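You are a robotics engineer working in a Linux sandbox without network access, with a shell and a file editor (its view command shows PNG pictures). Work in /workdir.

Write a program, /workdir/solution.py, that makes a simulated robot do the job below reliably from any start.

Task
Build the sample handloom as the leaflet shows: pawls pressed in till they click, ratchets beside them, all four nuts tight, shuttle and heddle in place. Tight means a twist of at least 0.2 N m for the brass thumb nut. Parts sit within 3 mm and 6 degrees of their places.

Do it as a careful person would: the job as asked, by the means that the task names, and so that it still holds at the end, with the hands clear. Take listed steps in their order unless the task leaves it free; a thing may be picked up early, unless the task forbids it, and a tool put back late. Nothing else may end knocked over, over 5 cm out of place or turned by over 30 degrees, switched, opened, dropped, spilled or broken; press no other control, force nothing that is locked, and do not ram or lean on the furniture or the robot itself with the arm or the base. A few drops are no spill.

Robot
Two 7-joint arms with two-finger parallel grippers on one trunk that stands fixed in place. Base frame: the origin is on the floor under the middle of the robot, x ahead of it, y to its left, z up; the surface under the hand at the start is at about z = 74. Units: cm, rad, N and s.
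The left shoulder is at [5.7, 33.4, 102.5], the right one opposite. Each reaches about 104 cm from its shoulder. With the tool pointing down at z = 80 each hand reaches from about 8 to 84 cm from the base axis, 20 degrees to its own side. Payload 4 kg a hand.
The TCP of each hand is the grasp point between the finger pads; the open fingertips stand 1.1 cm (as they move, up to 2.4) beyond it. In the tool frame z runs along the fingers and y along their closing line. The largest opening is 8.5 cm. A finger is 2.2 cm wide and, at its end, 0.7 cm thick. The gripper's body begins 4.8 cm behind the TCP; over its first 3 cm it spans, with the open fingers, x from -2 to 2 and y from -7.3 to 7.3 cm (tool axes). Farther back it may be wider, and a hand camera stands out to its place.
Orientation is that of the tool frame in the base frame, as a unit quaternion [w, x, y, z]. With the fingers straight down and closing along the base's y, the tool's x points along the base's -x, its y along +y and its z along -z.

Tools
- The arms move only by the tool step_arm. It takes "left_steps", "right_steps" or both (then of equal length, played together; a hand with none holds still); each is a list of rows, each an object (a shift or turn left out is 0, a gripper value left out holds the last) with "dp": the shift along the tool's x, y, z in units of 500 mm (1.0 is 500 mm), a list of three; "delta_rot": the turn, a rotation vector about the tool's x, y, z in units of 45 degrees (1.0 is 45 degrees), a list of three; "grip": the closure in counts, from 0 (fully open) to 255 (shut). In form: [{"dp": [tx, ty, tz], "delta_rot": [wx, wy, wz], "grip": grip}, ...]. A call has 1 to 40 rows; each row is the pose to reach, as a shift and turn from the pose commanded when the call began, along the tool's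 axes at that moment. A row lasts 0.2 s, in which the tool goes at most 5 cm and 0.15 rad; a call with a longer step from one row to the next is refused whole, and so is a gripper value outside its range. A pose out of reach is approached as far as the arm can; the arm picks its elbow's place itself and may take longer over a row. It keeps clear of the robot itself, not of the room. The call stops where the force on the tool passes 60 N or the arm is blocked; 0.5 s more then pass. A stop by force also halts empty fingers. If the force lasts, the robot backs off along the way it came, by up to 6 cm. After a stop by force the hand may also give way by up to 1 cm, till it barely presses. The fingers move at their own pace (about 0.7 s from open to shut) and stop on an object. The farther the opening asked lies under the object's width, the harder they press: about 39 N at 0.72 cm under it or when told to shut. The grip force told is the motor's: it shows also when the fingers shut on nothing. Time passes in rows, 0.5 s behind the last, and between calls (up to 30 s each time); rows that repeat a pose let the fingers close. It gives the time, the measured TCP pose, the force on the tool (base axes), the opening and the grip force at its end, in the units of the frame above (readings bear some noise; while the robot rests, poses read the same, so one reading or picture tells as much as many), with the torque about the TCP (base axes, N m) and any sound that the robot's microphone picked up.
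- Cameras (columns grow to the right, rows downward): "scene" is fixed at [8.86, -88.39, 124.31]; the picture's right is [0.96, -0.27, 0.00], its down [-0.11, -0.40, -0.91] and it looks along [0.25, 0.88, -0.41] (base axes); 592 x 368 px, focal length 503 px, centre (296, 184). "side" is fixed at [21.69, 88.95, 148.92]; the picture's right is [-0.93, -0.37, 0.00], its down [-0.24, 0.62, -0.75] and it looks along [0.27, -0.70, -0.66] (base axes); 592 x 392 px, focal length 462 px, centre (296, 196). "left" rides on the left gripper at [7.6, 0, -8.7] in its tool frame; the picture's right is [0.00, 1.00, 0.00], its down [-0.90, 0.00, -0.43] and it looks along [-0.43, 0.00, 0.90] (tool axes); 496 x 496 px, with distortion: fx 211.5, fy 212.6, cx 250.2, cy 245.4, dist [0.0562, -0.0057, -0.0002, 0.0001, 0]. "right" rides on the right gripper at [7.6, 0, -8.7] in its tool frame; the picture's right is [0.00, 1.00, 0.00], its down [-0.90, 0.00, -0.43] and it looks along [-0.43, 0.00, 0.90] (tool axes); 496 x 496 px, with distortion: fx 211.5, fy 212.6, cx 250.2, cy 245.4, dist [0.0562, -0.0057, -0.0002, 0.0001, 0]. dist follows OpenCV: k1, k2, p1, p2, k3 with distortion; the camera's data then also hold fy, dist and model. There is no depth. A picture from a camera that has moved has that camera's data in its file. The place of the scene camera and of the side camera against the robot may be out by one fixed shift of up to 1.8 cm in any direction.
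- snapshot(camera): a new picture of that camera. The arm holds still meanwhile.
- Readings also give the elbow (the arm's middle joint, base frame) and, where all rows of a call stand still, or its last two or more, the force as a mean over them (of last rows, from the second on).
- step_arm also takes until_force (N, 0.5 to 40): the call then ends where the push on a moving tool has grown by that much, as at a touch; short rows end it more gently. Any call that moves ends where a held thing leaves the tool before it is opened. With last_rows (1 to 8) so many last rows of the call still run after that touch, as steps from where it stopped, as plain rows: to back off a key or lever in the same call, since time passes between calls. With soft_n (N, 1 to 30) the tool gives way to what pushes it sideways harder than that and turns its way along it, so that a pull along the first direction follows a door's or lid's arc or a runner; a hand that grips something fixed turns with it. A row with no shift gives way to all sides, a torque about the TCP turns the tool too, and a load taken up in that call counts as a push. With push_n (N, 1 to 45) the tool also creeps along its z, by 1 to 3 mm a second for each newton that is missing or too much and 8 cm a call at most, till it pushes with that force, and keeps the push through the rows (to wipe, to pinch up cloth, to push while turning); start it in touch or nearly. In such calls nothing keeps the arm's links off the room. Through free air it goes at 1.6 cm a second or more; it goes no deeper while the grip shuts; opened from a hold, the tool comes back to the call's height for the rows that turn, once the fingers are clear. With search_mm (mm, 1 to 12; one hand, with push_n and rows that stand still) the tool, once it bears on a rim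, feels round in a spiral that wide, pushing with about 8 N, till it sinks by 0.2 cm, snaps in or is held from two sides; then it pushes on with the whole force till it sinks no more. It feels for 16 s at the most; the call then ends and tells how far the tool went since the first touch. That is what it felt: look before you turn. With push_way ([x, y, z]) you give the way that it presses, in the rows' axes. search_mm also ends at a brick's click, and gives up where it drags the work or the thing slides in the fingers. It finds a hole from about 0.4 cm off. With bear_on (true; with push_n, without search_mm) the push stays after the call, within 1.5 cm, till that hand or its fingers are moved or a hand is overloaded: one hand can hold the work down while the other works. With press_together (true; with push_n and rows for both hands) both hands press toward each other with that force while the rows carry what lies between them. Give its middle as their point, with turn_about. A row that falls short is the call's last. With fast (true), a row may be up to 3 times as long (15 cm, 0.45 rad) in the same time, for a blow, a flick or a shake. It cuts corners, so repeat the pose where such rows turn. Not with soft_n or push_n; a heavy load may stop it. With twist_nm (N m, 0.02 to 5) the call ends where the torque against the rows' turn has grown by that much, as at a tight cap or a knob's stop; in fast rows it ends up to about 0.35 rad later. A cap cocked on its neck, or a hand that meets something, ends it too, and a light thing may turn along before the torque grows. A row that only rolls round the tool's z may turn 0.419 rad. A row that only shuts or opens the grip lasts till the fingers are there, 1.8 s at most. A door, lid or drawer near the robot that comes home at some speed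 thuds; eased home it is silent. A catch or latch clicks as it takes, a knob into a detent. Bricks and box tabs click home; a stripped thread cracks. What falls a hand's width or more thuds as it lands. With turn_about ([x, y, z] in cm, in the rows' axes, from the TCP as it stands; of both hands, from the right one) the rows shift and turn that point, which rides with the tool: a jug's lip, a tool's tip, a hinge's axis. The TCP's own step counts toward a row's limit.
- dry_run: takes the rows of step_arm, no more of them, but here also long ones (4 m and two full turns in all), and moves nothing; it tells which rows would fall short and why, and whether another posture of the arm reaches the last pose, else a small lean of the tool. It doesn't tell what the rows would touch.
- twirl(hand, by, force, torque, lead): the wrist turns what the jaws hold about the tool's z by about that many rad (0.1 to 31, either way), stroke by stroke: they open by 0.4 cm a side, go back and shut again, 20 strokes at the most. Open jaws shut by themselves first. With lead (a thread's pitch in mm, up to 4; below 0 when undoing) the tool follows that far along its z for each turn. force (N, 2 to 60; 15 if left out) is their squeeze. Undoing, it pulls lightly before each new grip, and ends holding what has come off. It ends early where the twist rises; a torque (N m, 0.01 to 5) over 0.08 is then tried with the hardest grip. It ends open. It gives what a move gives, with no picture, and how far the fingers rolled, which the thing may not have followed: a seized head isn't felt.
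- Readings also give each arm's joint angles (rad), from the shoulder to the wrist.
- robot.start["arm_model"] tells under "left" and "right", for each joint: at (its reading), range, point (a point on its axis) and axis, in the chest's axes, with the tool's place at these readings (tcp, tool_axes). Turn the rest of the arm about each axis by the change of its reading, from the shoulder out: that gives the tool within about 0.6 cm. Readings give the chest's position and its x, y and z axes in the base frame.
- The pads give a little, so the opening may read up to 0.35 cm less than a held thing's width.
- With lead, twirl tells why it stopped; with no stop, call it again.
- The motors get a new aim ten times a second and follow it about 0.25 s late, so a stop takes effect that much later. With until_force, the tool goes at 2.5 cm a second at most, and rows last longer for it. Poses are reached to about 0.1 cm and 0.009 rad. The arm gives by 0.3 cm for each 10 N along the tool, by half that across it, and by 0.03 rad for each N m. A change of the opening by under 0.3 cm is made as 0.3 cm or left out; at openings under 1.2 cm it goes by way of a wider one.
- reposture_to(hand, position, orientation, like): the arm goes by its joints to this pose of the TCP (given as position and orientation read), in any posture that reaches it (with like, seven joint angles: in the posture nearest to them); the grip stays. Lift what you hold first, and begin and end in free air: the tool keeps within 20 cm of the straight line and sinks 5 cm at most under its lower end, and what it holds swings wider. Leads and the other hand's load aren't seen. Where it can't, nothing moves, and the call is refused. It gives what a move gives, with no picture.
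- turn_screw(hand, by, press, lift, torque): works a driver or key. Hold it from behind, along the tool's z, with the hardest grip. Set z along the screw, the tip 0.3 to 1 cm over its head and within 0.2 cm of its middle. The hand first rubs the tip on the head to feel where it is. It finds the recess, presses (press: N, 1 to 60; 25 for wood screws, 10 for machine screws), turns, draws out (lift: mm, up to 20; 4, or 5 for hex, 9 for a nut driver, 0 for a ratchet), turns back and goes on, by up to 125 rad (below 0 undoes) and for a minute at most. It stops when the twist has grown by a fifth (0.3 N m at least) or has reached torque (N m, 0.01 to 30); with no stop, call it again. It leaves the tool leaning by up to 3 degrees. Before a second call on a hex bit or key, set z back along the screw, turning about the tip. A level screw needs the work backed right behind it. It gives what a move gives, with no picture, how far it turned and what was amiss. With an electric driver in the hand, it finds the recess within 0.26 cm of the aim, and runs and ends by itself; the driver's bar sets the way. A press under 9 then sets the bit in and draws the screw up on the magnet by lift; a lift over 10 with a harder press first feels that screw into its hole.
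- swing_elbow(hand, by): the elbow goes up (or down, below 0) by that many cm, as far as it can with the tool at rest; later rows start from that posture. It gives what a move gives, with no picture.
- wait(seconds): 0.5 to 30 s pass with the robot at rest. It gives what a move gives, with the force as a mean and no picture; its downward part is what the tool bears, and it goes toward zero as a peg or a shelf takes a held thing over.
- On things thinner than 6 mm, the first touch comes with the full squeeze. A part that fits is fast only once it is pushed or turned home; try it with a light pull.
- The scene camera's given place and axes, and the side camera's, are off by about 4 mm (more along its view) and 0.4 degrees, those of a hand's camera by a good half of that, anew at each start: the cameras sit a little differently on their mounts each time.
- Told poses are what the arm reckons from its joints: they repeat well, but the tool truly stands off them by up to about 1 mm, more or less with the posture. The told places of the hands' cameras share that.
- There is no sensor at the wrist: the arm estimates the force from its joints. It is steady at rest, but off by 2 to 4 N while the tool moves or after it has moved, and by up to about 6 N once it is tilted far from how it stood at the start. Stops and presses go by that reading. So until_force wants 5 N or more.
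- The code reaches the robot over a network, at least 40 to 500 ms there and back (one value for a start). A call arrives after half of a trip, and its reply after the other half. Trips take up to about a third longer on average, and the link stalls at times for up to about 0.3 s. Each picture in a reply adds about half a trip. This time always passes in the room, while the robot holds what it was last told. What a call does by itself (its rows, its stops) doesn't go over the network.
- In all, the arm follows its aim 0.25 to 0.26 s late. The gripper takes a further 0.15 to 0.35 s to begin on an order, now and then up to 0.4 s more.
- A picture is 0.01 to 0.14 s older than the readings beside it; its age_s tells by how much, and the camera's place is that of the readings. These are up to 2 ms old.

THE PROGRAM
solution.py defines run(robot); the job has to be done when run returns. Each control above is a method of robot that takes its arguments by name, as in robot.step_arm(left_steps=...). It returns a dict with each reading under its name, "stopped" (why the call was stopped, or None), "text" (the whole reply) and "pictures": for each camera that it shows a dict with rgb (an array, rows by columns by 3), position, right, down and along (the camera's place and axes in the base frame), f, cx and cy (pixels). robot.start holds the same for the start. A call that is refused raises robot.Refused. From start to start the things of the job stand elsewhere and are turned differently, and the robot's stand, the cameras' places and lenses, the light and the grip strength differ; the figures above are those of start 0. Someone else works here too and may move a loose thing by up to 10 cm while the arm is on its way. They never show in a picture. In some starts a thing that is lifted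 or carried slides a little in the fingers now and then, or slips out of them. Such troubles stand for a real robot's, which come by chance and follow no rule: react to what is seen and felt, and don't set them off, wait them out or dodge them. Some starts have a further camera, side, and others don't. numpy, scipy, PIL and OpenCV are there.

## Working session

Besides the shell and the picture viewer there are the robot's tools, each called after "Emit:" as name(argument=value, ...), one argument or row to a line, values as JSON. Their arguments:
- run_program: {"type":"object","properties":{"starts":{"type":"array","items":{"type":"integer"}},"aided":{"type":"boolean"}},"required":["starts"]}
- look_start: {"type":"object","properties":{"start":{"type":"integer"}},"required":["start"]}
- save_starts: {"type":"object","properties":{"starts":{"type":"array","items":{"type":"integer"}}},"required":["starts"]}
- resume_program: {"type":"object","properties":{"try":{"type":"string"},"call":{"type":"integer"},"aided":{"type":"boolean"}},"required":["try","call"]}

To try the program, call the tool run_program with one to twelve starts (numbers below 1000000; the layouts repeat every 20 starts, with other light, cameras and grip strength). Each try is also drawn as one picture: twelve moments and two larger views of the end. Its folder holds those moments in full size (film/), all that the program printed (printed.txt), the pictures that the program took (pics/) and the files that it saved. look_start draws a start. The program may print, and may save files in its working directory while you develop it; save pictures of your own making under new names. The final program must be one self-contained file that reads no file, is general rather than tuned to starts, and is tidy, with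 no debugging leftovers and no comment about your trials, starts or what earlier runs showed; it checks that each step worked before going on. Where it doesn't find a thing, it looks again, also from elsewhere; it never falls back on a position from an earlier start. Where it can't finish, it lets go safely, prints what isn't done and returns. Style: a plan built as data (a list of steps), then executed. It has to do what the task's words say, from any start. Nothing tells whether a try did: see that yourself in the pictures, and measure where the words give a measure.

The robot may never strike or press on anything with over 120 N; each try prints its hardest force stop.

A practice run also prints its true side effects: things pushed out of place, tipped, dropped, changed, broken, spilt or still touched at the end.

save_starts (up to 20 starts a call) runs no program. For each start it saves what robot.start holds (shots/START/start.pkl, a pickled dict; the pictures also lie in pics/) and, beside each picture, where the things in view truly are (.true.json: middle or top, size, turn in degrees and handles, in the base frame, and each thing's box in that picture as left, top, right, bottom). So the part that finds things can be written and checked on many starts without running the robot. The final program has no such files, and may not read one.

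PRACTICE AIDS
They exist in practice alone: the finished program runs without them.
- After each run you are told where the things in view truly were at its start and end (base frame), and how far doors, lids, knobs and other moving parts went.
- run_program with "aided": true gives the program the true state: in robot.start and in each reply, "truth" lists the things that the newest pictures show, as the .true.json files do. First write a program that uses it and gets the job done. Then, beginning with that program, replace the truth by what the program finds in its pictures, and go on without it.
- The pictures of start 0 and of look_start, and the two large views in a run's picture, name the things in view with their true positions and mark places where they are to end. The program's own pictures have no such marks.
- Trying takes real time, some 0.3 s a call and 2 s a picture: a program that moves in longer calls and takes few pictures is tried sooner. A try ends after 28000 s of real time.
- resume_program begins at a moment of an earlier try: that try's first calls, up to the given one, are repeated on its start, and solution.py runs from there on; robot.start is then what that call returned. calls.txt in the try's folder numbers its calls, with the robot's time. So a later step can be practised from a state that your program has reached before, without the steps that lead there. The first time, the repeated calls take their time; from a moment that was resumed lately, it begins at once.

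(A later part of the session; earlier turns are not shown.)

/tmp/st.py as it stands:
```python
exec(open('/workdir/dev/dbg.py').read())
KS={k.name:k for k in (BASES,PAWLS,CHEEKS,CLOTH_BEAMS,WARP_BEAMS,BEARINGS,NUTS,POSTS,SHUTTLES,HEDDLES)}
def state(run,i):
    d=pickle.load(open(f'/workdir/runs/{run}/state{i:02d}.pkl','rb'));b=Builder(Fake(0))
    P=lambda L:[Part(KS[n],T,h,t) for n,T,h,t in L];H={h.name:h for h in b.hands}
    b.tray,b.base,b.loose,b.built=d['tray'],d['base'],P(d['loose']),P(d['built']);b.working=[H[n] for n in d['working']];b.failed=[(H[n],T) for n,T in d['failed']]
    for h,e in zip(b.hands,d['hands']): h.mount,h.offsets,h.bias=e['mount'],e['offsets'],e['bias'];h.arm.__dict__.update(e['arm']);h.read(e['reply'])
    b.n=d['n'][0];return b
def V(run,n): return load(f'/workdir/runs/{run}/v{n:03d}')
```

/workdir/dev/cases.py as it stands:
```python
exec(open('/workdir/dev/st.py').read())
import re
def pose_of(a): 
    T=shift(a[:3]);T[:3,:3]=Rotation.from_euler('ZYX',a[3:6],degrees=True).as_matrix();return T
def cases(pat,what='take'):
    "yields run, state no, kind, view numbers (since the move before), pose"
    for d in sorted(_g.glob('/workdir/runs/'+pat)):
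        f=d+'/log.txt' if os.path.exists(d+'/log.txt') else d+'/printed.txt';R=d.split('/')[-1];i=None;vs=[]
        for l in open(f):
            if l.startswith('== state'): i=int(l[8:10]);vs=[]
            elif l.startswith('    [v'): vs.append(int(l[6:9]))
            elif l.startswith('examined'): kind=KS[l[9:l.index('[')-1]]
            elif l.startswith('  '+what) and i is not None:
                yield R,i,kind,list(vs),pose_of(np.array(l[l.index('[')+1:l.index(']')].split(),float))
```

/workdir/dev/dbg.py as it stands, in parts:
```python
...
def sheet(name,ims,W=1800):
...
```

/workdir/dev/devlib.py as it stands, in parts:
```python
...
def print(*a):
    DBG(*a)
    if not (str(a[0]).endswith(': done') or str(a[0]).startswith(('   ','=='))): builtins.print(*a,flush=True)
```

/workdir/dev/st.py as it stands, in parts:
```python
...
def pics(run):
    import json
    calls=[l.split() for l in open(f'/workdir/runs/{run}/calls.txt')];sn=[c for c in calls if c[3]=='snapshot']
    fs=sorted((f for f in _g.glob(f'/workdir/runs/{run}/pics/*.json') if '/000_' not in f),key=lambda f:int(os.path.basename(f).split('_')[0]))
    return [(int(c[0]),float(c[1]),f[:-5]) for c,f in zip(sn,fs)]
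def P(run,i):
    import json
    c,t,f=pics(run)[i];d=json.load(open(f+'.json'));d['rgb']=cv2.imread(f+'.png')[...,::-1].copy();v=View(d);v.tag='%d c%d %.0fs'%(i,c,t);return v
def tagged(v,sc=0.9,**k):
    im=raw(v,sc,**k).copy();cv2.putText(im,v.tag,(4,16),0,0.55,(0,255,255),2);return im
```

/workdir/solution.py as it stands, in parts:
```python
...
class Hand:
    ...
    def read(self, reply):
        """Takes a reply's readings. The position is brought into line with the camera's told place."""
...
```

Emit:
run_program(
  starts=[247,258,245,252,239,240,241,222,226,228,234,236],
)

```text
start 247: the program ran to its end; ended at 1757 s after 665 calls; force stops 0; side effects: none; picture: runs/035_start247/film.png
truly, at the start (base frame, cm): loom cheek middle [44.5, 20.0, 77.3], turned -90.0 degrees; heddle block middle [54.5, 36.0, 77.7], turned 90.0 degrees; loom cheek middle [44.5, 25.2, 77.3], turned -90.0 degrees; heddle block middle [63.1, 33.9, 76.7], turned 128.0 degrees; warp beam middle [41.2, -18.9, 77.2], turned -90.0 degrees; cloth beam middle [41.2, -26.6, 77.2], turned -90.0 degrees; bearing block middle [39.2, 36.2, 75.5], turned 1.0 degrees; bearing block middle [32.3, 44.0, 75.5], turned 38.0 degrees; bearing block middle [45.5, 36.0, 75.5], turned -90.0 degrees; bearing block middle [25.9, 41.7, 75.5], turned -28.0 degrees; rigid heddle middle [44.5, 30.5, 79.2], turned 0.0 degrees; orange stick shuttle middle [44.5, -33.5, 76.2], turned 0.0 degrees; ratchet pawl middle [27.5, -4.5, 78.0], turned -90.0 degrees; ratchet pawl middle [27.5, -10.5, 78.0], turned -90.0 degrees; brass thumb nut middle [33.4, -38.5, 75.6], turned -180.0 degrees; brass thumb nut middle [34.5, -44.5, 74.9], turned 76.0 degrees
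truly, at the end (base frame, cm): loom cheek middle [44.6, 13.8, 78.9], turned -90.0 degrees; heddle block middle [44.6, 13.8, 82.9], turned 90.0 degrees; loom cheek middle [44.6, -9.3, 78.9], turned -90.0 degrees; heddle block middle [44.6, -9.3, 82.9], turned -90.0 degrees; warp beam middle [54.6, 0.7, 81.1], turned -180.0 degrees; cloth beam middle [34.6, 0.7, 81.1], turned -180.0 degrees; bearing block middle [35.6, 13.7, 82.1], turned 90.0 degrees; bearing block middle [53.5, 13.7, 82.1], turned -90.0 degrees; bearing block middle [53.5, -9.3, 82.1], turned -90.0 degrees; bearing block middle [35.7, -9.3, 82.1], turned 91.0 degrees; rigid heddle middle [44.6, 2.2, 86.6], turned -90.0 degrees; orange stick shuttle middle [40.8, 2.3, 81.1], turned 90.0 degrees; ratchet pawl middle [37.5, -11.8, 78.3], turned -90.0 degrees; ratchet pawl middle [51.6, -11.8, 78.3], turned -180.0 degrees; brass thumb nut middle [51.8, -9.2, 83.6], turned -168.0 degrees; brass thumb nut middle [37.4, -9.2, 83.6], turned 54.0 degrees
back pawl: done
front pawl: done
left cheek: done
right cheek: done
warp beam: done
cloth beam: done
back left bearing block: a bearing block slipped out of the left hand
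back left bearing block: done
front left bearing block: done
back right bearing block: done
front right bearing block: done
back left nut: done
front left nut: done
back right nut: done
front right nut: done
left heddle block: done
right heddle block: done
shuttle: done
heddle: done

start 258: the program ran to its end; ended at 1849 s after 652 calls; force stops 0; side effects: none; picture: runs/035_start258/film.png
truly, at the start (base frame, cm): loom cheek middle [59.5, 15.0, 77.3], turned -90.0 degrees; heddle block middle [69.5, 31.0, 77.7], turned 90.0 degrees; loom cheek middle [59.5, 20.2, 77.3], turned -90.0 degrees; heddle block middle [79.7, 35.0, 75.0], turned 116.0 degrees; warp beam middle [56.1, -23.9, 77.2], turned -90.0 degrees; cloth beam middle [56.2, -31.6, 77.2], turned -90.0 degrees; bearing block middle [48.5, 30.9, 75.5], turned 110.0 degrees; bearing block middle [39.9, 18.1, 75.5], turned -68.0 degrees; bearing block middle [60.5, 31.0, 75.5], turned -90.0 degrees; bearing block middle [40.7, 24.5, 75.5], turned 130.0 degrees; rigid heddle middle [59.5, 25.5, 79.2], turned 0.0 degrees; orange stick shuttle middle [59.5, -38.5, 76.2], turned 0.0 degrees; ratchet pawl middle [42.5, -9.5, 78.0], turned -90.0 degrees; ratchet pawl middle [42.5, -15.5, 78.0], turned -90.0 degrees; brass thumb nut middle [46.5, -43.2, 75.6], turned 122.0 degrees; brass thumb nut middle [51.8, -43.2, 75.6], turned 178.0 degrees
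truly, at the end (base frame, cm): loom cheek middle [59.6, 8.4, 78.9], turned -91.0 degrees; heddle block middle [59.5, 8.4, 82.9], turned 89.0 degrees; loom cheek middle [59.2, -14.7, 78.9], turned -91.0 degrees; heddle block middle [59.3, -14.7, 82.9], turned -91.0 degrees; warp beam middle [69.4, -4.9, 81.1], turned 179.0 degrees; cloth beam middle [49.4, -4.7, 81.1], turned 179.0 degrees; bearing block middle [68.2, -14.7, 82.1], turned -90.0 degrees; bearing block middle [68.5, 8.2, 82.1], turned -91.0 degrees; bearing block middle [50.4, -14.5, 82.1], turned 89.0 degrees; bearing block middle [50.7, 8.4, 82.1], turned 89.0 degrees; rigid heddle middle [59.4, -3.3, 86.6], turned 89.0 degrees; orange stick shuttle middle [55.7, -3.2, 81.1], turned 89.0 degrees; ratchet pawl middle [52.2, -17.2, 78.3], turned -91.0 degrees; ratchet pawl middle [66.3, -17.4, 78.3], turned -91.0 degrees; brass thumb nut middle [52.4, 8.4, 83.6], turned 113.0 degrees; brass thumb nut middle [66.8, 8.2, 83.6], turned 162.0 degrees
back pawl: done
front pawl: done
left cheek: done
right cheek: done
warp beam: done
cloth beam: done
back left bearing block: done
front left bearing block: done
back right bearing block: done
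front right bearing block: done
back left nut: done
front left nut: done
back right nut: done
front right nut: done
left heddle block: done
right heddle block: done
shuttle: done
heddle: done

start 245: the program ran to its end; ended at 1880 s after 674 calls; force stops 0; side effects: none; picture: runs/035_start245/film.png
truly, at the start (base frame, cm): loom cheek middle [64.5, 20.0, 77.3], turned -90.0 degrees; heddle block middle [84.4, 40.5, 75.0], turned 63.0 degrees; loom cheek middle [64.5, 25.2, 77.3], turned -90.0 degrees; heddle block middle [81.6, 32.3, 76.7], turned 26.0 degrees; warp beam middle [61.2, -18.9, 77.2], turned -90.0 degrees; cloth beam middle [61.2, -26.6, 77.2], turned -90.0 degrees; bearing block middle [56.0, 36.0, 75.5], turned 90.0 degrees; bearing block middle [57.7, 43.2, 75.5], turned 132.0 degrees; bearing block middle [48.4, 37.1, 75.5], turned -99.0 degrees; bearing block middle [65.5, 41.5, 75.5], turned -90.0 degrees; rigid heddle middle [64.5, 30.5, 79.2], turned 0.0 degrees; orange stick shuttle middle [64.5, -33.5, 76.2], turned 0.0 degrees; ratchet pawl middle [47.5, -4.5, 78.0], turned -90.0 degrees; ratchet pawl middle [47.5, -10.5, 78.0], turned -90.0 degrees; brass thumb nut middle [51.4, -44.4, 75.1], turned -161.0 degrees; brass thumb nut middle [57.0, -38.2, 75.6], turned 58.0 degrees
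truly, at the end (base frame, cm): loom cheek middle [64.6, 13.8, 78.9], turned -90.0 degrees; heddle block middle [64.6, -9.2, 82.9], turned -90.0 degrees; loom cheek middle [64.6, -9.2, 78.9], turned -90.0 degrees; heddle block middle [64.5, 13.9, 82.9], turned 90.0 degrees; warp beam middle [74.5, 0.6, 81.1], turned -180.0 degrees; cloth beam middle [54.6, 0.7, 81.1], turned -180.0 degrees; bearing block middle [55.7, -9.2, 82.1], turned 90.0 degrees; bearing block middle [55.6, 13.8, 82.1], turned 91.0 degrees; bearing block middle [73.4, -9.1, 82.1], turned -90.0 degrees; bearing block middle [73.5, 13.8, 82.1], turned -90.0 degrees; rigid heddle middle [64.6, 2.3, 86.6], turned -90.0 degrees; orange stick shuttle middle [60.8, 2.3, 81.1], turned 90.0 degrees; ratchet pawl middle [71.6, -11.8, 78.3], turned -90.0 degrees; ratchet pawl middle [57.5, -11.8, 78.3], turned -90.0 degrees; brass thumb nut middle [57.4, -9.2, 83.6], turned -172.0 degrees; brass thumb nut middle [57.3, 13.8, 83.6], turned 47.0 degrees
back pawl: done
front pawl: done
left cheek: done
right cheek: done
warp beam: done
cloth beam: done
back left bearing block: done
front left bearing block: done
back right bearing block: done
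front right bearing block: done
back left nut: done
front left nut: done
back right nut: done
front right nut: done
left heddle block: done
right heddle block: done
shuttle: done
heddle: done

start 252: the program ran to its end; ended at 1922 s after 681 calls; force stops 0; side effects: none; picture: runs/035_start252/film.png
truly, at the start (base frame, cm): loom cheek middle [59.5, 20.0, 77.3], turned -90.0 degrees; heddle block middle [69.5, 36.0, 77.7], turned 90.0 degrees; loom cheek middle [59.5, 25.2, 77.3], turned -90.0 degrees; heddle block middle [78.7, 44.0, 75.0], turned -97.0 degrees; warp beam middle [56.2, -18.9, 77.2], turned -90.0 degrees; cloth beam middle [56.2, -26.6, 77.2], turned -90.0 degrees; bearing block middle [42.7, 31.2, 75.5], turned -66.0 degrees; bearing block middle [46.1, 44.8, 75.4], turned -26.0 degrees; bearing block middle [43.1, 37.9, 75.5], turned -110.0 degrees; bearing block middle [41.4, 25.8, 75.5], turned -88.0 degrees; rigid heddle middle [59.5, 30.5, 79.2], turned 0.0 degrees; orange stick shuttle middle [59.5, -33.5, 76.2], turned 0.0 degrees; ratchet pawl middle [42.5, -4.5, 78.0], turned -90.0 degrees; ratchet pawl middle [42.5, -10.5, 78.0], turned -90.0 degrees; brass thumb nut middle [48.6, -41.2, 75.6], turned -145.0 degrees; brass thumb nut middle [58.7, -41.7, 75.6], turned -157.0 degrees
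truly, at the end (base frame, cm): loom cheek middle [59.3, 13.8, 78.9], turned -90.0 degrees; heddle block middle [59.3, 13.8, 82.9], turned 90.0 degrees; loom cheek middle [59.2, -9.2, 78.9], turned -91.0 degrees; heddle block middle [59.2, -9.2, 82.9], turned -91.0 degrees; warp beam middle [69.2, 0.6, 81.1], turned 180.0 degrees; cloth beam middle [49.2, 0.6, 81.1], turned 180.0 degrees; bearing block middle [50.4, 13.8, 82.1], turned 90.0 degrees; bearing block middle [50.4, -9.2, 82.1], turned 90.0 degrees; bearing block middle [68.3, 13.8, 82.1], turned -90.0 degrees; bearing block middle [68.2, -9.3, 82.1], turned -90.0 degrees; rigid heddle middle [59.2, 2.2, 86.6], turned 89.0 degrees; orange stick shuttle middle [55.4, 2.4, 81.1], turned 90.0 degrees; ratchet pawl middle [52.2, -11.8, 78.3], turned -90.0 degrees; ratchet pawl middle [66.3, -11.9, 78.3], turned -90.0 degrees; brass thumb nut middle [66.6, 13.7, 83.6], turned -149.0 degrees; brass thumb nut middle [52.1, -9.2, 83.6], turned -169.0 degrees
back pawl: done
front pawl: done
left cheek: done
right cheek: done
warp beam: done
cloth beam: done
back left bearing block: done
front left bearing block: done
back right bearing block: done
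front right bearing block: done
back left nut: done
front left nut: done
back right nut: done
front right nut: done
left heddle block: done
right heddle block: done
shuttle: done
heddle: done

start 239: the program ran to its end; ended at 2084 s after 705 calls; force stops 0; side effects: none; picture: runs/035_start239/film.png
truly, at the start (base frame, cm): loom cheek middle [44.5, 15.0, 77.3], turned -90.0 degrees; heddle block middle [60.7, 37.6, 75.2], turned -143.0 degrees; loom cheek middle [44.5, 20.2, 77.3], turned -90.0 degrees; heddle block middle [63.9, 35.0, 76.7], turned 114.0 degrees; warp beam middle [41.2, -23.9, 77.2], turned -90.0 degrees; cloth beam middle [41.2, -31.6, 77.2], turned -90.0 degrees; bearing block middle [30.8, 31.4, 75.5], turned 120.0 degrees; bearing block middle [39.1, 40.9, 75.1], turned -103.0 degrees; bearing block middle [39.7, 31.4, 75.5], turned 179.0 degrees; bearing block middle [27.0, 13.1, 75.5], turned -59.0 degrees; rigid heddle middle [44.5, 25.5, 79.2], turned 0.0 degrees; orange stick shuttle middle [44.5, -38.5, 76.2], turned 0.0 degrees; ratchet pawl middle [27.5, -9.5, 78.0], turned -90.0 degrees; ratchet pawl middle [27.5, -15.5, 78.0], turned -90.0 degrees; brass thumb nut middle [32.0, -49.4, 74.9], turned 26.0 degrees; brass thumb nut middle [43.3, -48.3, 75.6], turned 177.0 degrees
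truly, at the end (base frame, cm): loom cheek middle [44.7, 8.2, 78.9], turned -91.0 degrees; heddle block middle [44.4, -14.9, 82.9], turned -91.0 degrees; loom cheek middle [44.4, -14.8, 78.9], turned -91.0 degrees; heddle block middle [44.6, 8.2, 82.9], turned 89.0 degrees; warp beam middle [54.5, -5.1, 81.1], turned 179.0 degrees; cloth beam middle [34.5, -4.9, 81.1], turned 179.0 degrees; bearing block middle [53.2, -15.0, 82.1], turned -90.0 degrees; bearing block middle [35.5, -14.8, 82.1], turned 90.0 degrees; bearing block middle [53.5, 8.0, 82.1], turned -90.0 degrees; bearing block middle [35.7, 8.2, 82.1], turned 90.0 degrees; rigid heddle middle [44.5, -3.3, 86.6], turned 90.0 degrees; orange stick shuttle middle [40.7, -3.4, 81.1], turned -90.0 degrees; ratchet pawl middle [51.3, -17.5, 78.3], turned -90.0 degrees; ratchet pawl middle [37.2, -17.3, 78.3], turned -91.0 degrees; brass thumb nut middle [37.1, -14.7, 83.6], turned 9.0 degrees; brass thumb nut middle [51.9, 8.1, 83.6], turned 162.0 degrees
back pawl: done
front pawl: done
left cheek: done
right cheek: done
warp beam: done
cloth beam: done
back left bearing block: done
front left bearing block: done
back right bearing block: done
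front right bearing block: a bearing block slipped out of the left hand
front right bearing block: done
back left nut: done
front left nut: done
back right nut: done
front right nut: a thumb nut slipped out of the right hand
front right nut: done
left heddle block: done
right heddle block: done
shuttle: done
heddle: done

start 240: the program ran to its end; ended at 2020 s after 697 calls; force stops 0; side effects: none; picture: runs/035_start240/film.png
truly, at the start (base frame, cm): loom cheek middle [44.5, 25.0, 77.3], turned -90.0 degrees; heddle block middle [29.3, 27.7, 77.5], turned -28.0 degrees; loom cheek middle [48.0, 30.3, 77.3], turned 88.0 degrees; heddle block middle [64.8, 47.9, 75.0], turned 69.0 degrees; warp beam middle [41.2, -13.9, 77.2], turned -90.0 degrees; cloth beam middle [41.2, -21.6, 77.2], turned -90.0 degrees; bearing block middle [28.3, 39.8, 75.5], turned 81.0 degrees; bearing block middle [28.5, 46.1, 75.5], turned -89.0 degrees; bearing block middle [45.5, 41.0, 75.5], turned -90.0 degrees; bearing block middle [25.9, 34.3, 75.5], turned 76.0 degrees; rigid heddle middle [44.5, 35.5, 79.2], turned 0.0 degrees; orange stick shuttle middle [44.5, -28.5, 76.2], turned 0.0 degrees; ratchet pawl middle [27.5, 0.5, 78.0], turned -90.0 degrees; ratchet pawl middle [27.5, -5.5, 78.0], turned -90.0 degrees; brass thumb nut middle [32.3, -34.1, 75.6], turned 168.0 degrees; brass thumb nut middle [40.9, -37.4, 75.6], turned -172.0 degrees
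truly, at the end (base frame, cm): loom cheek middle [44.5, 18.6, 78.9], turned -92.0 degrees; heddle block middle [44.5, 18.6, 82.9], turned 89.0 degrees; loom cheek middle [44.1, -4.4, 78.9], turned 89.0 degrees; heddle block middle [44.1, -4.4, 82.9], turned -91.0 degrees; warp beam middle [54.3, 5.3, 81.1], turned 179.0 degrees; cloth beam middle [34.3, 5.8, 81.1], turned 179.0 degrees; bearing block middle [35.6, 18.8, 82.1], turned 88.0 degrees; bearing block middle [53.3, 18.3, 82.1], turned -92.0 degrees; bearing block middle [52.9, -4.5, 82.1], turned -89.0 degrees; bearing block middle [35.2, -4.2, 82.1], turned 85.0 degrees; rigid heddle middle [44.3, 7.1, 86.6], turned 89.0 degrees; orange stick shuttle middle [40.5, 7.3, 81.1], turned 89.0 degrees; ratchet pawl middle [51.0, -7.1, 78.3], turned -91.0 degrees; ratchet pawl middle [36.9, -6.9, 78.3], turned -91.0 degrees; brass thumb nut middle [37.3, 18.7, 83.6], turned 161.0 degrees; brass thumb nut middle [51.7, 18.4, 83.6], turned 177.0 degrees
back pawl: done
front pawl: done
left cheek: done
right cheek: done
warp beam: done
cloth beam: done
back left bearing block: done
front left bearing block: done
back right bearing block: done
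front right bearing block: done
back left nut: the thumb nut is no longer where it was
back left nut: done
front left nut: done
A thumb nut is no longer where it was.
back right nut: done
front right nut: done
left heddle block: done
right heddle block: done
shuttle: done
heddle: done

start 241: the program ran to its end; ended at 1984 s after 689 calls; force stops 0; side effects: none; picture: runs/035_start241/film.png
truly, at the start (base frame, cm): loom cheek middle [43.8, 16.2, 77.3], turned -88.0 degrees; heddle block middle [54.7, 33.7, 77.7], turned -143.0 degrees; loom cheek middle [44.5, 20.2, 77.3], turned -90.0 degrees; heddle block middle [61.1, 30.8, 76.7], turned -169.0 degrees; warp beam middle [41.1, -23.9, 77.2], turned -90.0 degrees; cloth beam middle [41.1, -31.6, 77.2], turned -90.0 degrees; bearing block middle [27.3, 20.8, 75.5], turned 104.0 degrees; bearing block middle [32.3, 36.6, 75.5], turned -19.0 degrees; bearing block middle [45.4, 29.9, 75.5], turned 80.0 degrees; bearing block middle [26.1, 30.2, 75.5], turned -128.0 degrees; rigid heddle middle [44.5, 25.5, 79.2], turned 0.0 degrees; orange stick shuttle middle [44.5, -38.5, 76.2], turned 0.0 degrees; ratchet pawl middle [27.5, -9.5, 78.0], turned -90.0 degrees; ratchet pawl middle [27.5, -15.5, 78.0], turned -90.0 degrees; brass thumb nut middle [32.5, -49.3, 75.1], turned -15.0 degrees; brass thumb nut middle [39.0, -48.3, 75.6], turned -118.0 degrees
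truly, at the end (base frame, cm): loom cheek middle [44.5, 8.8, 78.9], turned -90.0 degrees; heddle block middle [44.4, -14.2, 82.9], turned -90.0 degrees; loom cheek middle [44.5, -14.3, 78.9], turned -90.0 degrees; heddle block middle [44.4, 8.8, 82.9], turned 90.0 degrees; warp beam middle [54.4, -4.3, 81.1], turned -180.0 degrees; cloth beam middle [34.5, -4.3, 81.1], turned -180.0 degrees; bearing block middle [35.6, 8.8, 82.1], turned 89.0 degrees; bearing block middle [53.4, 8.8, 82.1], turned -89.0 degrees; bearing block middle [35.6, -14.2, 82.1], turned 88.0 degrees; bearing block middle [53.4, -14.2, 82.1], turned -90.0 degrees; rigid heddle middle [44.4, -2.7, 86.6], turned -90.0 degrees; orange stick shuttle middle [40.7, -2.7, 81.1], turned -90.0 degrees; ratchet pawl middle [51.5, -16.8, 78.3], turned -90.0 degrees; ratchet pawl middle [37.4, -16.8, 78.3], turned -91.0 degrees; brass thumb nut middle [51.7, -14.2, 83.6], turned -29.0 degrees; brass thumb nut middle [37.3, 8.8, 83.6], turned -130.0 degrees
back pawl: done
front pawl: done
left cheek: done
right cheek: done
warp beam: done
cloth beam: done
back left bearing block: done
front left bearing block: done
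back right bearing block: done
front right bearing block: done
back left nut: done
front left nut: done
back right nut: done
front right nut: done
left heddle block: done
right heddle block: done
shuttle: done
heddle: done

start 222: the program ran to its end; ended at 2354 s after 858 calls; force stops 0; side effects: none; picture: runs/035_start222/film.png
truly, at the start (base frame, cm): loom cheek middle [64.5, 25.0, 77.3], turned -90.0 degrees; heddle block middle [74.2, 43.5, 77.7], turned -122.0 degrees; loom cheek middle [64.5, 30.2, 77.3], turned -90.0 degrees; heddle block middle [84.0, 40.3, 76.7], turned 43.0 degrees; warp beam middle [61.2, -13.9, 77.2], turned -90.0 degrees; cloth beam middle [61.2, -21.6, 77.2], turned -90.0 degrees; bearing block middle [54.7, 41.1, 75.5], turned -148.0 degrees; bearing block middle [50.1, 50.4, 75.3], turned 63.0 degrees; bearing block middle [47.6, 44.2, 75.5], turned 118.0 degrees; bearing block middle [65.5, 46.5, 75.5], turned -90.0 degrees; rigid heddle middle [64.5, 35.5, 79.2], turned 0.0 degrees; orange stick shuttle middle [64.5, -28.5, 76.2], turned 0.0 degrees; ratchet pawl middle [47.5, 0.5, 78.0], turned -90.0 degrees; ratchet pawl middle [47.5, -5.5, 78.0], turned -90.0 degrees; brass thumb nut middle [50.5, -36.1, 75.6], turned 164.0 degrees; brass thumb nut middle [55.0, -40.2, 74.8], turned 169.0 degrees
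truly, at the end (base frame, cm): loom cheek middle [61.7, 17.9, 78.9], turned -89.0 degrees; heddle block middle [62.2, -5.0, 82.9], turned -89.0 degrees; loom cheek middle [62.2, -5.0, 78.9], turned -89.0 degrees; heddle block middle [61.6, 18.0, 82.9], turned 91.0 degrees; warp beam middle [71.9, 5.0, 81.1], turned -179.0 degrees; cloth beam middle [52.0, 4.6, 81.1], turned -178.0 degrees; bearing block middle [71.2, -4.8, 82.1], turned -88.0 degrees; bearing block middle [53.3, -5.2, 82.1], turned 92.0 degrees; bearing block middle [52.8, 17.7, 82.1], turned 91.0 degrees; bearing block middle [70.6, 18.3, 82.1], turned -88.0 degrees; rigid heddle middle [61.9, 6.5, 86.6], turned -88.0 degrees; orange stick shuttle middle [58.2, 6.4, 81.1], turned -89.0 degrees; ratchet pawl middle [69.3, -7.5, 78.3], turned -88.0 degrees; ratchet pawl middle [55.2, -7.8, 78.3], turned -89.0 degrees; brass thumb nut middle [68.9, 18.1, 83.6], turned 108.0 degrees; brass thumb nut middle [54.5, 17.8, 83.6], turned 164.0 degrees
back pawl: done
front pawl: done
left cheek: done
right cheek: done
warp beam: done
cloth beam: done
back left bearing block: done
front left bearing block: done
back right bearing block: a bearing block slipped out of the left hand
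back right bearing block: done
A bearing block is no longer where it was.
front right bearing block: done
back left nut: done
front left nut: done
back right nut: done
front right nut: a thumb nut slipped out of the right hand
front right nut: done
left heddle block: the heddle block is no longer where it was
left heddle block: done
A heddle block is no longer where it was.
right heddle block: done
shuttle: done
heddle: a heddle slipped out of the left hand
heddle: done

start 226: the program ran to its end; ended at 1795 s after 628 calls; force stops 0; side effects: none; picture: runs/035_start226/film.png
truly, at the start (base frame, cm): loom cheek middle [49.5, 20.0, 77.3], turned -90.0 degrees; heddle block middle [32.2, 23.7, 77.5], turned 15.0 degrees; loom cheek middle [49.5, 25.2, 77.3], turned -90.0 degrees; heddle block middle [67.8, 25.7, 76.7], turned 136.0 degrees; warp beam middle [46.2, -18.9, 77.2], turned -90.0 degrees; cloth beam middle [46.2, -26.6, 77.2], turned -90.0 degrees; bearing block middle [41.3, 35.5, 75.5], turned -153.0 degrees; bearing block middle [33.6, 45.0, 75.3], turned -73.0 degrees; bearing block middle [52.7, 37.2, 75.5], turned -60.0 degrees; bearing block middle [30.9, 30.5, 75.5], turned 33.0 degrees; rigid heddle middle [49.5, 30.5, 79.2], turned 0.0 degrees; orange stick shuttle middle [49.5, -33.5, 76.2], turned 0.0 degrees; ratchet pawl middle [32.5, -4.5, 78.0], turned -90.0 degrees; ratchet pawl middle [32.5, -10.5, 78.0], turned -90.0 degrees; brass thumb nut middle [41.8, -45.2, 74.8], turned -5.0 degrees; brass thumb nut middle [48.3, -38.0, 75.6], turned 118.0 degrees
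truly, at the end (base frame, cm): loom cheek middle [49.5, 13.7, 78.9], turned -90.0 degrees; heddle block middle [49.4, 13.8, 82.9], turned 90.0 degrees; loom cheek middle [49.5, -9.3, 78.9], turned -90.0 degrees; heddle block middle [49.5, -9.3, 82.9], turned -90.0 degrees; warp beam middle [59.5, 0.7, 81.1], turned -180.0 degrees; cloth beam middle [39.6, 0.6, 81.1], turned -180.0 degrees; bearing block middle [58.4, 13.7, 82.1], turned -90.0 degrees; bearing block middle [40.6, 13.7, 82.1], turned 90.0 degrees; bearing block middle [58.5, -9.3, 82.1], turned -90.0 degrees; bearing block middle [40.6, -9.3, 82.1], turned 90.0 degrees; rigid heddle middle [49.4, 2.3, 86.6], turned 90.0 degrees; orange stick shuttle middle [45.7, 2.3, 81.1], turned -90.0 degrees; ratchet pawl middle [56.6, -11.8, 78.3], turned -90.0 degrees; ratchet pawl middle [42.5, -11.8, 78.3], turned -90.0 degrees; brass thumb nut middle [56.7, 13.8, 83.6], turned -15.0 degrees; brass thumb nut middle [42.3, 13.8, 83.6], turned 106.0 degrees
back pawl: done
front pawl: done
left cheek: done
right cheek: done
warp beam: done
cloth beam: done
back left bearing block: done
front left bearing block: done
back right bearing block: done
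front right bearing block: done
back left nut: done
front left nut: done
back right nut: the thumb nut is no longer where it was
back right nut: done
A thumb nut is no longer where it was.
front right nut: done
left heddle block: done
right heddle block: done
shuttle: done
heddle: done

start 228: the program ran to its end; ended at 2192 s after 682 calls; force stops 0; side effects: none; picture: runs/035_start228/film.png
truly, at the start (base frame, cm): loom cheek middle [64.5, 15.0, 77.3], turned -90.0 degrees; heddle block middle [74.5, 31.0, 77.7], turned 90.0 degrees; loom cheek middle [69.8, 20.5, 77.3], turned 92.0 degrees; heddle block middle [83.2, 27.9, 76.7], turned 37.0 degrees; warp beam middle [61.2, -23.9, 77.2], turned -90.0 degrees; cloth beam middle [61.2, -31.6, 77.2], turned -90.0 degrees; bearing block middle [52.9, 30.5, 75.5], turned -76.0 degrees; bearing block middle [53.5, 37.7, 75.5], turned -95.0 degrees; bearing block middle [63.4, 32.2, 75.5], turned 104.0 degrees; bearing block middle [65.5, 36.5, 75.5], turned -90.0 degrees; rigid heddle middle [64.5, 25.5, 79.2], turned 0.0 degrees; orange stick shuttle middle [64.5, -38.5, 76.2], turned 0.0 degrees; ratchet pawl middle [47.5, -9.5, 78.0], turned -90.0 degrees; ratchet pawl middle [47.5, -15.5, 78.0], turned -90.0 degrees; brass thumb nut middle [54.5, -43.5, 75.6], turned 163.0 degrees; brass thumb nut middle [59.8, -47.7, 75.6], turned 165.0 degrees
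truly, at the end (base frame, cm): loom cheek middle [64.5, 8.7, 78.9], turned -90.0 degrees; heddle block middle [64.5, 8.7, 82.9], turned 90.0 degrees; loom cheek middle [64.5, -14.3, 78.9], turned 90.0 degrees; heddle block middle [64.5, -14.3, 82.9], turned -90.0 degrees; warp beam middle [74.5, -4.3, 81.1], turned 180.0 degrees; cloth beam middle [54.5, -4.4, 81.1], turned -180.0 degrees; bearing block middle [55.6, -14.3, 82.1], turned 90.0 degrees; bearing block middle [73.3, -14.2, 82.1], turned -90.0 degrees; bearing block middle [55.6, 8.7, 82.1], turned 90.0 degrees; bearing block middle [73.4, 8.7, 82.1], turned -90.0 degrees; rigid heddle middle [64.5, -2.8, 86.6], turned -90.0 degrees; orange stick shuttle middle [60.7, -2.8, 81.1], turned -90.0 degrees; ratchet pawl middle [57.4, -16.8, 78.3], turned -91.0 degrees; ratchet pawl middle [71.5, -16.8, 78.3], turned -91.0 degrees; brass thumb nut middle [57.3, 8.8, 83.6], turned 163.0 degrees; brass thumb nut middle [71.7, -14.2, 83.6], turned 163.0 degrees
back pawl: done
front pawl: done
left cheek: done
right cheek: done
warp beam: done
cloth beam: done
back left bearing block: done
front left bearing block: done
back right bearing block: the bearing block is no longer where it was
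back right bearing block: done
A bearing block is no longer where it was.
front right bearing block: done
back left nut: done
front left nut: done
back right nut: done
front right nut: done
left heddle block: done
right heddle block: done
shuttle: done
heddle: done

start 234: the program ran to its end; ended at 2153 s after 717 calls; force stops 0; side effects: none; picture: runs/035_start234/film.png
truly, at the start (base frame, cm): loom cheek middle [49.5, 20.0, 77.3], turned -90.0 degrees; heddle block middle [42.4, 35.4, 77.5], turned -115.0 degrees; loom cheek middle [59.6, 26.8, 77.3], turned -93.0 degrees; heddle block middle [67.9, 37.7, 76.7], turned 124.0 degrees; warp beam middle [46.2, -18.9, 77.2], turned -90.0 degrees; cloth beam middle [46.2, -26.6, 77.2], turned -90.0 degrees; bearing block middle [31.9, 37.1, 75.5], turned 36.0 degrees; bearing block middle [28.8, 17.6, 75.5], turned 83.0 degrees; bearing block middle [52.8, 35.2, 75.5], turned -136.0 degrees; bearing block middle [30.9, 29.7, 75.5], turned -34.0 degrees; rigid heddle middle [49.5, 30.5, 79.2], turned 0.0 degrees; orange stick shuttle middle [49.5, -33.5, 76.2], turned 0.0 degrees; ratchet pawl middle [32.5, -4.5, 78.0], turned -90.0 degrees; ratchet pawl middle [32.5, -10.5, 78.0], turned -90.0 degrees; brass thumb nut middle [41.8, -42.3, 75.6], turned 0.0 degrees; brass thumb nut middle [48.1, -38.6, 75.6], turned -17.0 degrees
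truly, at the end (base frame, cm): loom cheek middle [49.7, 13.7, 78.9], turned -90.0 degrees; heddle block middle [49.5, -9.3, 82.9], turned -90.0 degrees; loom cheek middle [49.5, -9.3, 78.9], turned -90.0 degrees; heddle block middle [49.7, 13.7, 82.9], turned 90.0 degrees; warp beam middle [59.6, 0.4, 81.1], turned 180.0 degrees; cloth beam middle [39.6, 0.6, 81.1], turned 180.0 degrees; bearing block middle [58.6, 13.6, 82.1], turned -91.0 degrees; bearing block middle [40.8, 13.7, 82.1], turned 90.0 degrees; bearing block middle [58.4, -9.4, 82.1], turned -91.0 degrees; bearing block middle [40.6, -9.3, 82.1], turned 90.0 degrees; rigid heddle middle [49.6, 2.3, 86.6], turned 90.0 degrees; orange stick shuttle middle [45.8, 2.2, 81.1], turned -90.0 degrees; ratchet pawl middle [56.5, -12.0, 78.3], turned -90.0 degrees; ratchet pawl middle [42.4, -11.9, 78.3], turned -91.0 degrees; brass thumb nut middle [42.5, 13.7, 83.6], turned -20.0 degrees; brass thumb nut middle [42.3, -9.3, 83.6], turned -37.0 degrees
back pawl: done
front pawl: done
left cheek: done
right cheek: a cheek slipped out of the left hand
right cheek: done
warp beam: done
cloth beam: done
back left bearing block: done
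front left bearing block: done
back right bearing block: done
front right bearing block: a bearing block slipped out of the left hand
front right bearing block: done
back left nut: done
front left nut: done
back right nut: done
front right nut: done
left heddle block: done
right heddle block: done
shuttle: done
heddle: done

start 236: the program ran to its end; ended at 2152 s after 691 calls; force stops 0; side effects: none; picture: runs/035_start236/film.png
truly, at the start (base frame, cm): loom cheek middle [64.5, 10.0, 77.3], turned -90.0 degrees; heddle block middle [73.8, 23.4, 77.5], turned 88.0 degrees; loom cheek middle [64.5, 15.2, 77.3], turned -90.0 degrees; heddle block middle [84.5, 28.6, 76.7], turned -145.0 degrees; warp beam middle [61.2, -28.9, 77.2], turned -90.0 degrees; cloth beam middle [61.2, -36.6, 77.2], turned -90.0 degrees; bearing block middle [52.5, 30.8, 75.5], turned 79.0 degrees; bearing block middle [46.2, 21.6, 75.5], turned -76.0 degrees; bearing block middle [47.2, 12.2, 75.5], turned 73.0 degrees; bearing block middle [64.8, 32.4, 75.5], turned -150.0 degrees; rigid heddle middle [64.5, 20.5, 79.2], turned 0.0 degrees; orange stick shuttle middle [64.5, -43.5, 76.2], turned 0.0 degrees; ratchet pawl middle [47.5, -14.5, 78.0], turned -90.0 degrees; ratchet pawl middle [47.5, -20.5, 78.0], turned -90.0 degrees; brass thumb nut middle [50.0, -50.1, 75.6], turned 26.0 degrees; brass thumb nut middle [56.5, -54.5, 75.1], turned -75.0 degrees
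truly, at the end (base frame, cm): loom cheek middle [61.7, 4.8, 78.9], turned -90.0 degrees; heddle block middle [61.7, 4.9, 82.9], turned 90.0 degrees; loom cheek middle [61.9, -18.2, 78.9], turned -90.0 degrees; heddle block middle [61.8, -18.2, 82.9], turned -90.0 degrees; warp beam middle [71.8, -8.2, 81.1], turned -179.0 degrees; cloth beam middle [51.8, -8.3, 81.1], turned -180.0 degrees; bearing block middle [53.0, -18.3, 82.1], turned 91.0 degrees; bearing block middle [70.6, 4.8, 82.1], turned -91.0 degrees; bearing block middle [52.9, 4.8, 82.1], turned 90.0 degrees; bearing block middle [70.7, -18.2, 82.1], turned -90.0 degrees; rigid heddle middle [61.8, -6.7, 86.6], turned 90.0 degrees; orange stick shuttle middle [58.0, -6.7, 81.1], turned -89.0 degrees; ratchet pawl middle [54.8, -20.8, 78.3], turned -90.0 degrees; ratchet pawl middle [68.9, -20.8, 78.3], turned -89.0 degrees; brass thumb nut middle [68.9, 4.8, 83.6], turned 22.0 degrees; brass thumb nut middle [54.6, -18.2, 83.6], turned -81.0 degrees
back pawl: done
front pawl: done
left cheek: done
right cheek: done
warp beam: done
cloth beam: done
back left bearing block: done
front left bearing block: done
back right bearing block: done
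front right bearing block: done
back left nut: done
front left nut: done
back right nut: done
front right nut: done
left heddle block: done
right heddle block: done
shuttle: done
heddle: done
```

```bash
cd /workdir; cat > /tmp/m.py <<'E'
import numpy as np
# order: cheek post cheek post warp cloth 4 bearings heddle shuttle 2 pawls 2 nuts ; x y yaw
D='''247 44.6 13.8 -90 44.6 13.8 90 44.6 -9.3 -90 44.6 -9.3 -90 54.6 0.7 -180 34.6 0.7 -180 35.6 13.7 90 53.5 13.7 -90 53.5 -9.3 -90 35.7 -9.3 91 44.6 2.2 -90 40.8 2.3 90 37.5 -11.8 -90 51.6 -11.8 -180 51.8 -9.2 0 37.4 -9.2 0
258 59.6 8.4 -91 59.5 8.4 89 59.2 -14.7 -91 59.3 -14.7 -91 69.4 -4.9 179 49.4 -4.7 179 68.2 -14.7 -90 68.5 8.2 -91 50.4 -14.5 89 50.7 8.4 89 59.4 -3.3 89 55.7 -3.2 89 52.2 -17.2 -91 66.3 -17.4 -91 52.4 8.4 0 66.8 8.2 0
245 64.6 13.8 -90 64.6 -9.2 -90 64.6 -9.2 -90 64.5 13.9 90 74.5 0.6 -180 54.6 0.7 -180 55.7 -9.2 90 55.6 13.8 91 73.4 -9.1 -90 73.5 13.8 -90 64.6 2.3 -90 60.8 2.3 90 71.6 -11.8 -90 57.5 -11.8 -90 57.4 -9.2 0 57.3 13.8 0
252 59.3 13.8 -90 59.3 13.8 90 59.2 -9.2 -91 59.2 -9.2 -91 69.2 0.6 180 49.2 0.6 180 50.4 13.8 90 50.4 -9.2 90 68.3 13.8 -90 68.2 -9.3 -90 59.2 2.2 89 55.4 2.4 90 52.2 -11.8 -90 66.3 -11.9 -90 66.6 13.7 0 52.1 -9.2 0
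239 44.7 8.2 -91 44.4 -14.9 -91 44.4 -14.8 -91 44.6 8.2 89 54.5 -5.1 179 34.5 -4.9 179 53.2 -15.0 -90 35.5 -14.8 90 53.5 8.0 -90 35.7 8.2 90 44.5 -3.3 90 40.7 -3.4 -90 51.3 -17.5 -90 37.2 -17.3 -91 37.1 -14.7 0 51.9 8.1 0
240 44.5 18.6 -92 44.5 18.6 89 44.1 -4.4 89 44.1 -4.4 -91 54.3 5.3 179 34.3 5.8 179 35.6 18.8 88 53.3 18.3 -92 52.9 -4.5 -89 35.2 -4.2 85 44.3 7.1 89 40.5 7.3 89 51.0 -7.1 -91 36.9 -6.9 -91 37.3 18.7 0 51.7 18.4 0
241 44.5 8.8 -90 44.4 -14.2 -90 44.5 -14.3 -90 44.4 8.8 90 54.4 -4.3 -180 34.5 -4.3 -180 35.6 8.8 89 53.4 8.8 -89 35.6 -14.2 88 53.4 -14.2 -90 44.4 -2.7 -90 40.7 -2.7 -90 51.5 -16.8 -90 37.4 -16.8 -91 51.7 -14.2 0 37.3 8.8 0
222 61.7 17.9 -89 62.2 -5.0 -89 62.2 -5.0 -89 61.6 18.0 91 71.9 5.0 -179 52.0 4.6 -178 71.2 -4.8 -88 53.3 -5.2 92 52.8 17.7 91 70.6 18.3 -88 61.9 6.5 -88 58.2 6.4 -89 69.3 -7.5 -88 55.2 -7.8 -89 68.9 18.1 0 54.5 17.8 0
226 49.5 13.7 -90 49.4 13.8 90 49.5 -9.3 -90 49.5 -9.3 -90 59.5 0.7 -180 39.6 0.6 -180 58.4 13.7 -90 40.6 13.7 90 58.5 -9.3 -90 40.6 -9.3 90 49.4 2.3 90 45.7 2.3 -90 56.6 -11.8 -90 42.5 -11.8 -90 56.7 13.8 0 42.3 13.8 0
228 64.5 8.7 -90 64.5 8.7 90 64.5 -14.3 90 64.5 -14.3 -90 74.5 -4.3 180 54.5 -4.4 -180 55.6 -14.3 90 73.3 -14.2 -90 55.6 8.7 90 73.4 8.7 -90 64.5 -2.8 -90 60.7 -2.8 -90 57.4 -16.8 -91 71.5 -16.8 -91 57.3 8.8 0 71.7 -14.2 0
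234 49.7 13.7 -90 49.5 -9.3 -90 49.5 -9.3 -90 49.7 13.7 90 59.6 0.4 180 39.6 0.6 180 58.6 13.6 -91 40.8 13.7 90 58.4 -9.4 -91 40.6 -9.3 90 49.6 2.3 90 45.8 2.2 -90 56.5 -12.0 -90 42.4 -11.9 -91 42.5 13.7 0 42.3 -9.3 0
236 61.7 4.8 -90 61.7 4.9 90 61.9 -18.2 -90 61.8 -18.2 -90 71.8 -8.2 -179 51.8 -8.3 -180 53.0 -18.3 91 70.6 4.8 -91 52.9 4.8 90 70.7 -18.2 -90 61.8 -6.7 90 58.0 -6.7 -89 54.8 -20.8 -90 68.9 -20.8 -89 68.9 4.8 0 54.6 -18.2 0
227 43.9 14.0 -91 44.0 14.0 89 43.5 -9.0 -91 43.5 -9.0 -91 53.6 0.8 179 33.7 0.9 179 35.1 14.2 89 52.8 13.8 -91 52.4 -9.1 -87 34.5 -8.8 89 43.7 2.5 89 39.9 2.5 -91 50.4 -11.8 -91 36.3 -11.5 -92 50.6 -9.2 0 36.2 -8.9 0'''
N=['cheek','post','cheek','post','warp','cloth']+['bearing']*4+['heddle','shuttle','pawl','pawl','nut','nut']
for l in D.split('\n'):
    v=l.split();a=np.array(v[1:],float).reshape(16,3);P=a[:,0]+1j*a[:,1];c=(P[0]+P[2])/2
    S=[]
    for n,p in zip(N,P):
        s,t=np.sign((p-c).real),np.sign((p-c).imag)
        S.append(dict(cheek=11.5j*t,post=11.5j*t,warp=10-1.71j,cloth=-10-1.71j,bearing=8.9*s+11.5j*t,heddle=0,shuttle=-3.8,pawl=7.06*s-14.15j,nut=7.2*s+11.5j*t)[n])
    S=np.array(S);k=[0,2,12,13,14,15];r=np.vdot(S[k]-S[k].mean(),P[k]-P[k].mean());r/=abs(r);o=P[k].mean()-r*S[k].mean()
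    e=abs((P-o)/r-S)*10;y=abs((a[:14,2]-np.degrees(np.angle(r))+45)%90-45)
    print(v[0],'worst %.1f mm (%s)  %.1f deg (%s)'%(e.max(),N[e.argmax()],y.max(),N[y.argmax()]))
E
python3 /tmp/m.py; cat > /tmp/a.py <<'E'
exec(open('/workdir/dev/cases.py').read())
ims=[]
for k in (247,258,245,252,239,240,241,222,226,228,234,236):
    R='035_start%d'%k;v=P(R,len(pics(R))-2);v.tag=str(k);ims.append(tagged(v,0.9))
sheet('a',ims,1790)
E
OMP_NUM_THREADS=1 python3 -W ignore /tmp/a.py; cmp solution.py dev/solution_034.py && echo same; sed -n 1,40p solution.py; grep -n "#" solution.py | grep -v "# -----" | cut -c1-170; grep -n "open(\|pickle\|truth\|import" solution.py
```

```text
247 worst 1.5 mm (bearing)  1.0 deg (bearing)
258 worst 1.4 mm (heddle)  0.8 deg (bearing)
245 worst 1.1 mm (cloth)  0.9 deg (bearing)
252 worst 1.4 mm (shuttle)  0.7 deg (cheek)
239 worst 1.8 mm (bearing)  0.9 deg (bearing)
240 worst 2.2 mm (cloth)  3.9 deg (bearing)
241 worst 1.5 mm (warp)  1.9 deg (bearing)
222 worst 1.5 mm (bearing)  0.8 deg (cloth)
226 worst 1.2 mm (bearing)  0.1 deg (cheek)
228 worst 1.4 mm (warp)  0.9 deg (pawl)
234 worst 1.2 mm (heddle)  0.5 deg (bearing)
236 worst 1.5 mm (warp)  1.3 deg (bearing)
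227 worst 2.4 mm (warp)  4.2 deg (bearing)
same
"""Builds the sample handloom from its kit with two arms and their hand cameras.

The parts are found by their colours and measured by fitting their edges to the pictures. PLAN, at the end, lists
the leaflet's steps. For each step a part is measured afresh, taken, put into its seat by feel, secured and checked;
after a slip or a miss the work goes on from what the cameras then show.

Lengths are in cm, angles in degrees unless named otherwise; a pose is a 4 x 4 matrix.
"""
import contextlib
import copy
import functools
import itertools
from dataclasses import dataclass, replace

import cv2
import numpy as np
from scipy.spatial import KDTree
from scipy.spatial.transform import Rotation

# ---------------------------------------------------------------- poses and solids

X, Y, Z = np.eye(3)
norm = np.linalg.norm
inv = np.linalg.inv


def unit(v):
    return v / np.maximum(norm(v, axis=-1, keepdims=True), 1e-9)


def shift(*xyz):
    T = np.eye(4)
    T[:3, 3] = np.ravel(xyz)
    return T


def spin(rotvec):
    T = np.eye(4)
    T[:3, :3] = cv2.Rodrigues(np.asarray(rotvec, float))[0]
    return T
351:# The tray that the kit comes on and what stands round it, from the middle of the base's top as it is laid out.
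907:# Each material against the tray's felt: mean and spread of log green, log red/green and log blue/green.
1668:# Where to look for the base, as tool positions; then where each hand looks over the tray, and for what.
1889:# The heddle's way into its slots, leaning on its front lower edge: that edge's place across and along them and its
1890:# height over their rims, then the lean and the pitch. One end goes in first, and the edge then finds the front walls.
1933:    # -- taking and setting down
2122:    # -- putting in
2219:    # -- the steps
9:import contextlib
10:import copy
11:import functools
12:import itertools
13:from dataclasses import dataclass, replace
15:import cv2
16:import numpy as np
17:from scipy.spatial import KDTree
18:from scipy.spatial.transform import Rotation
```

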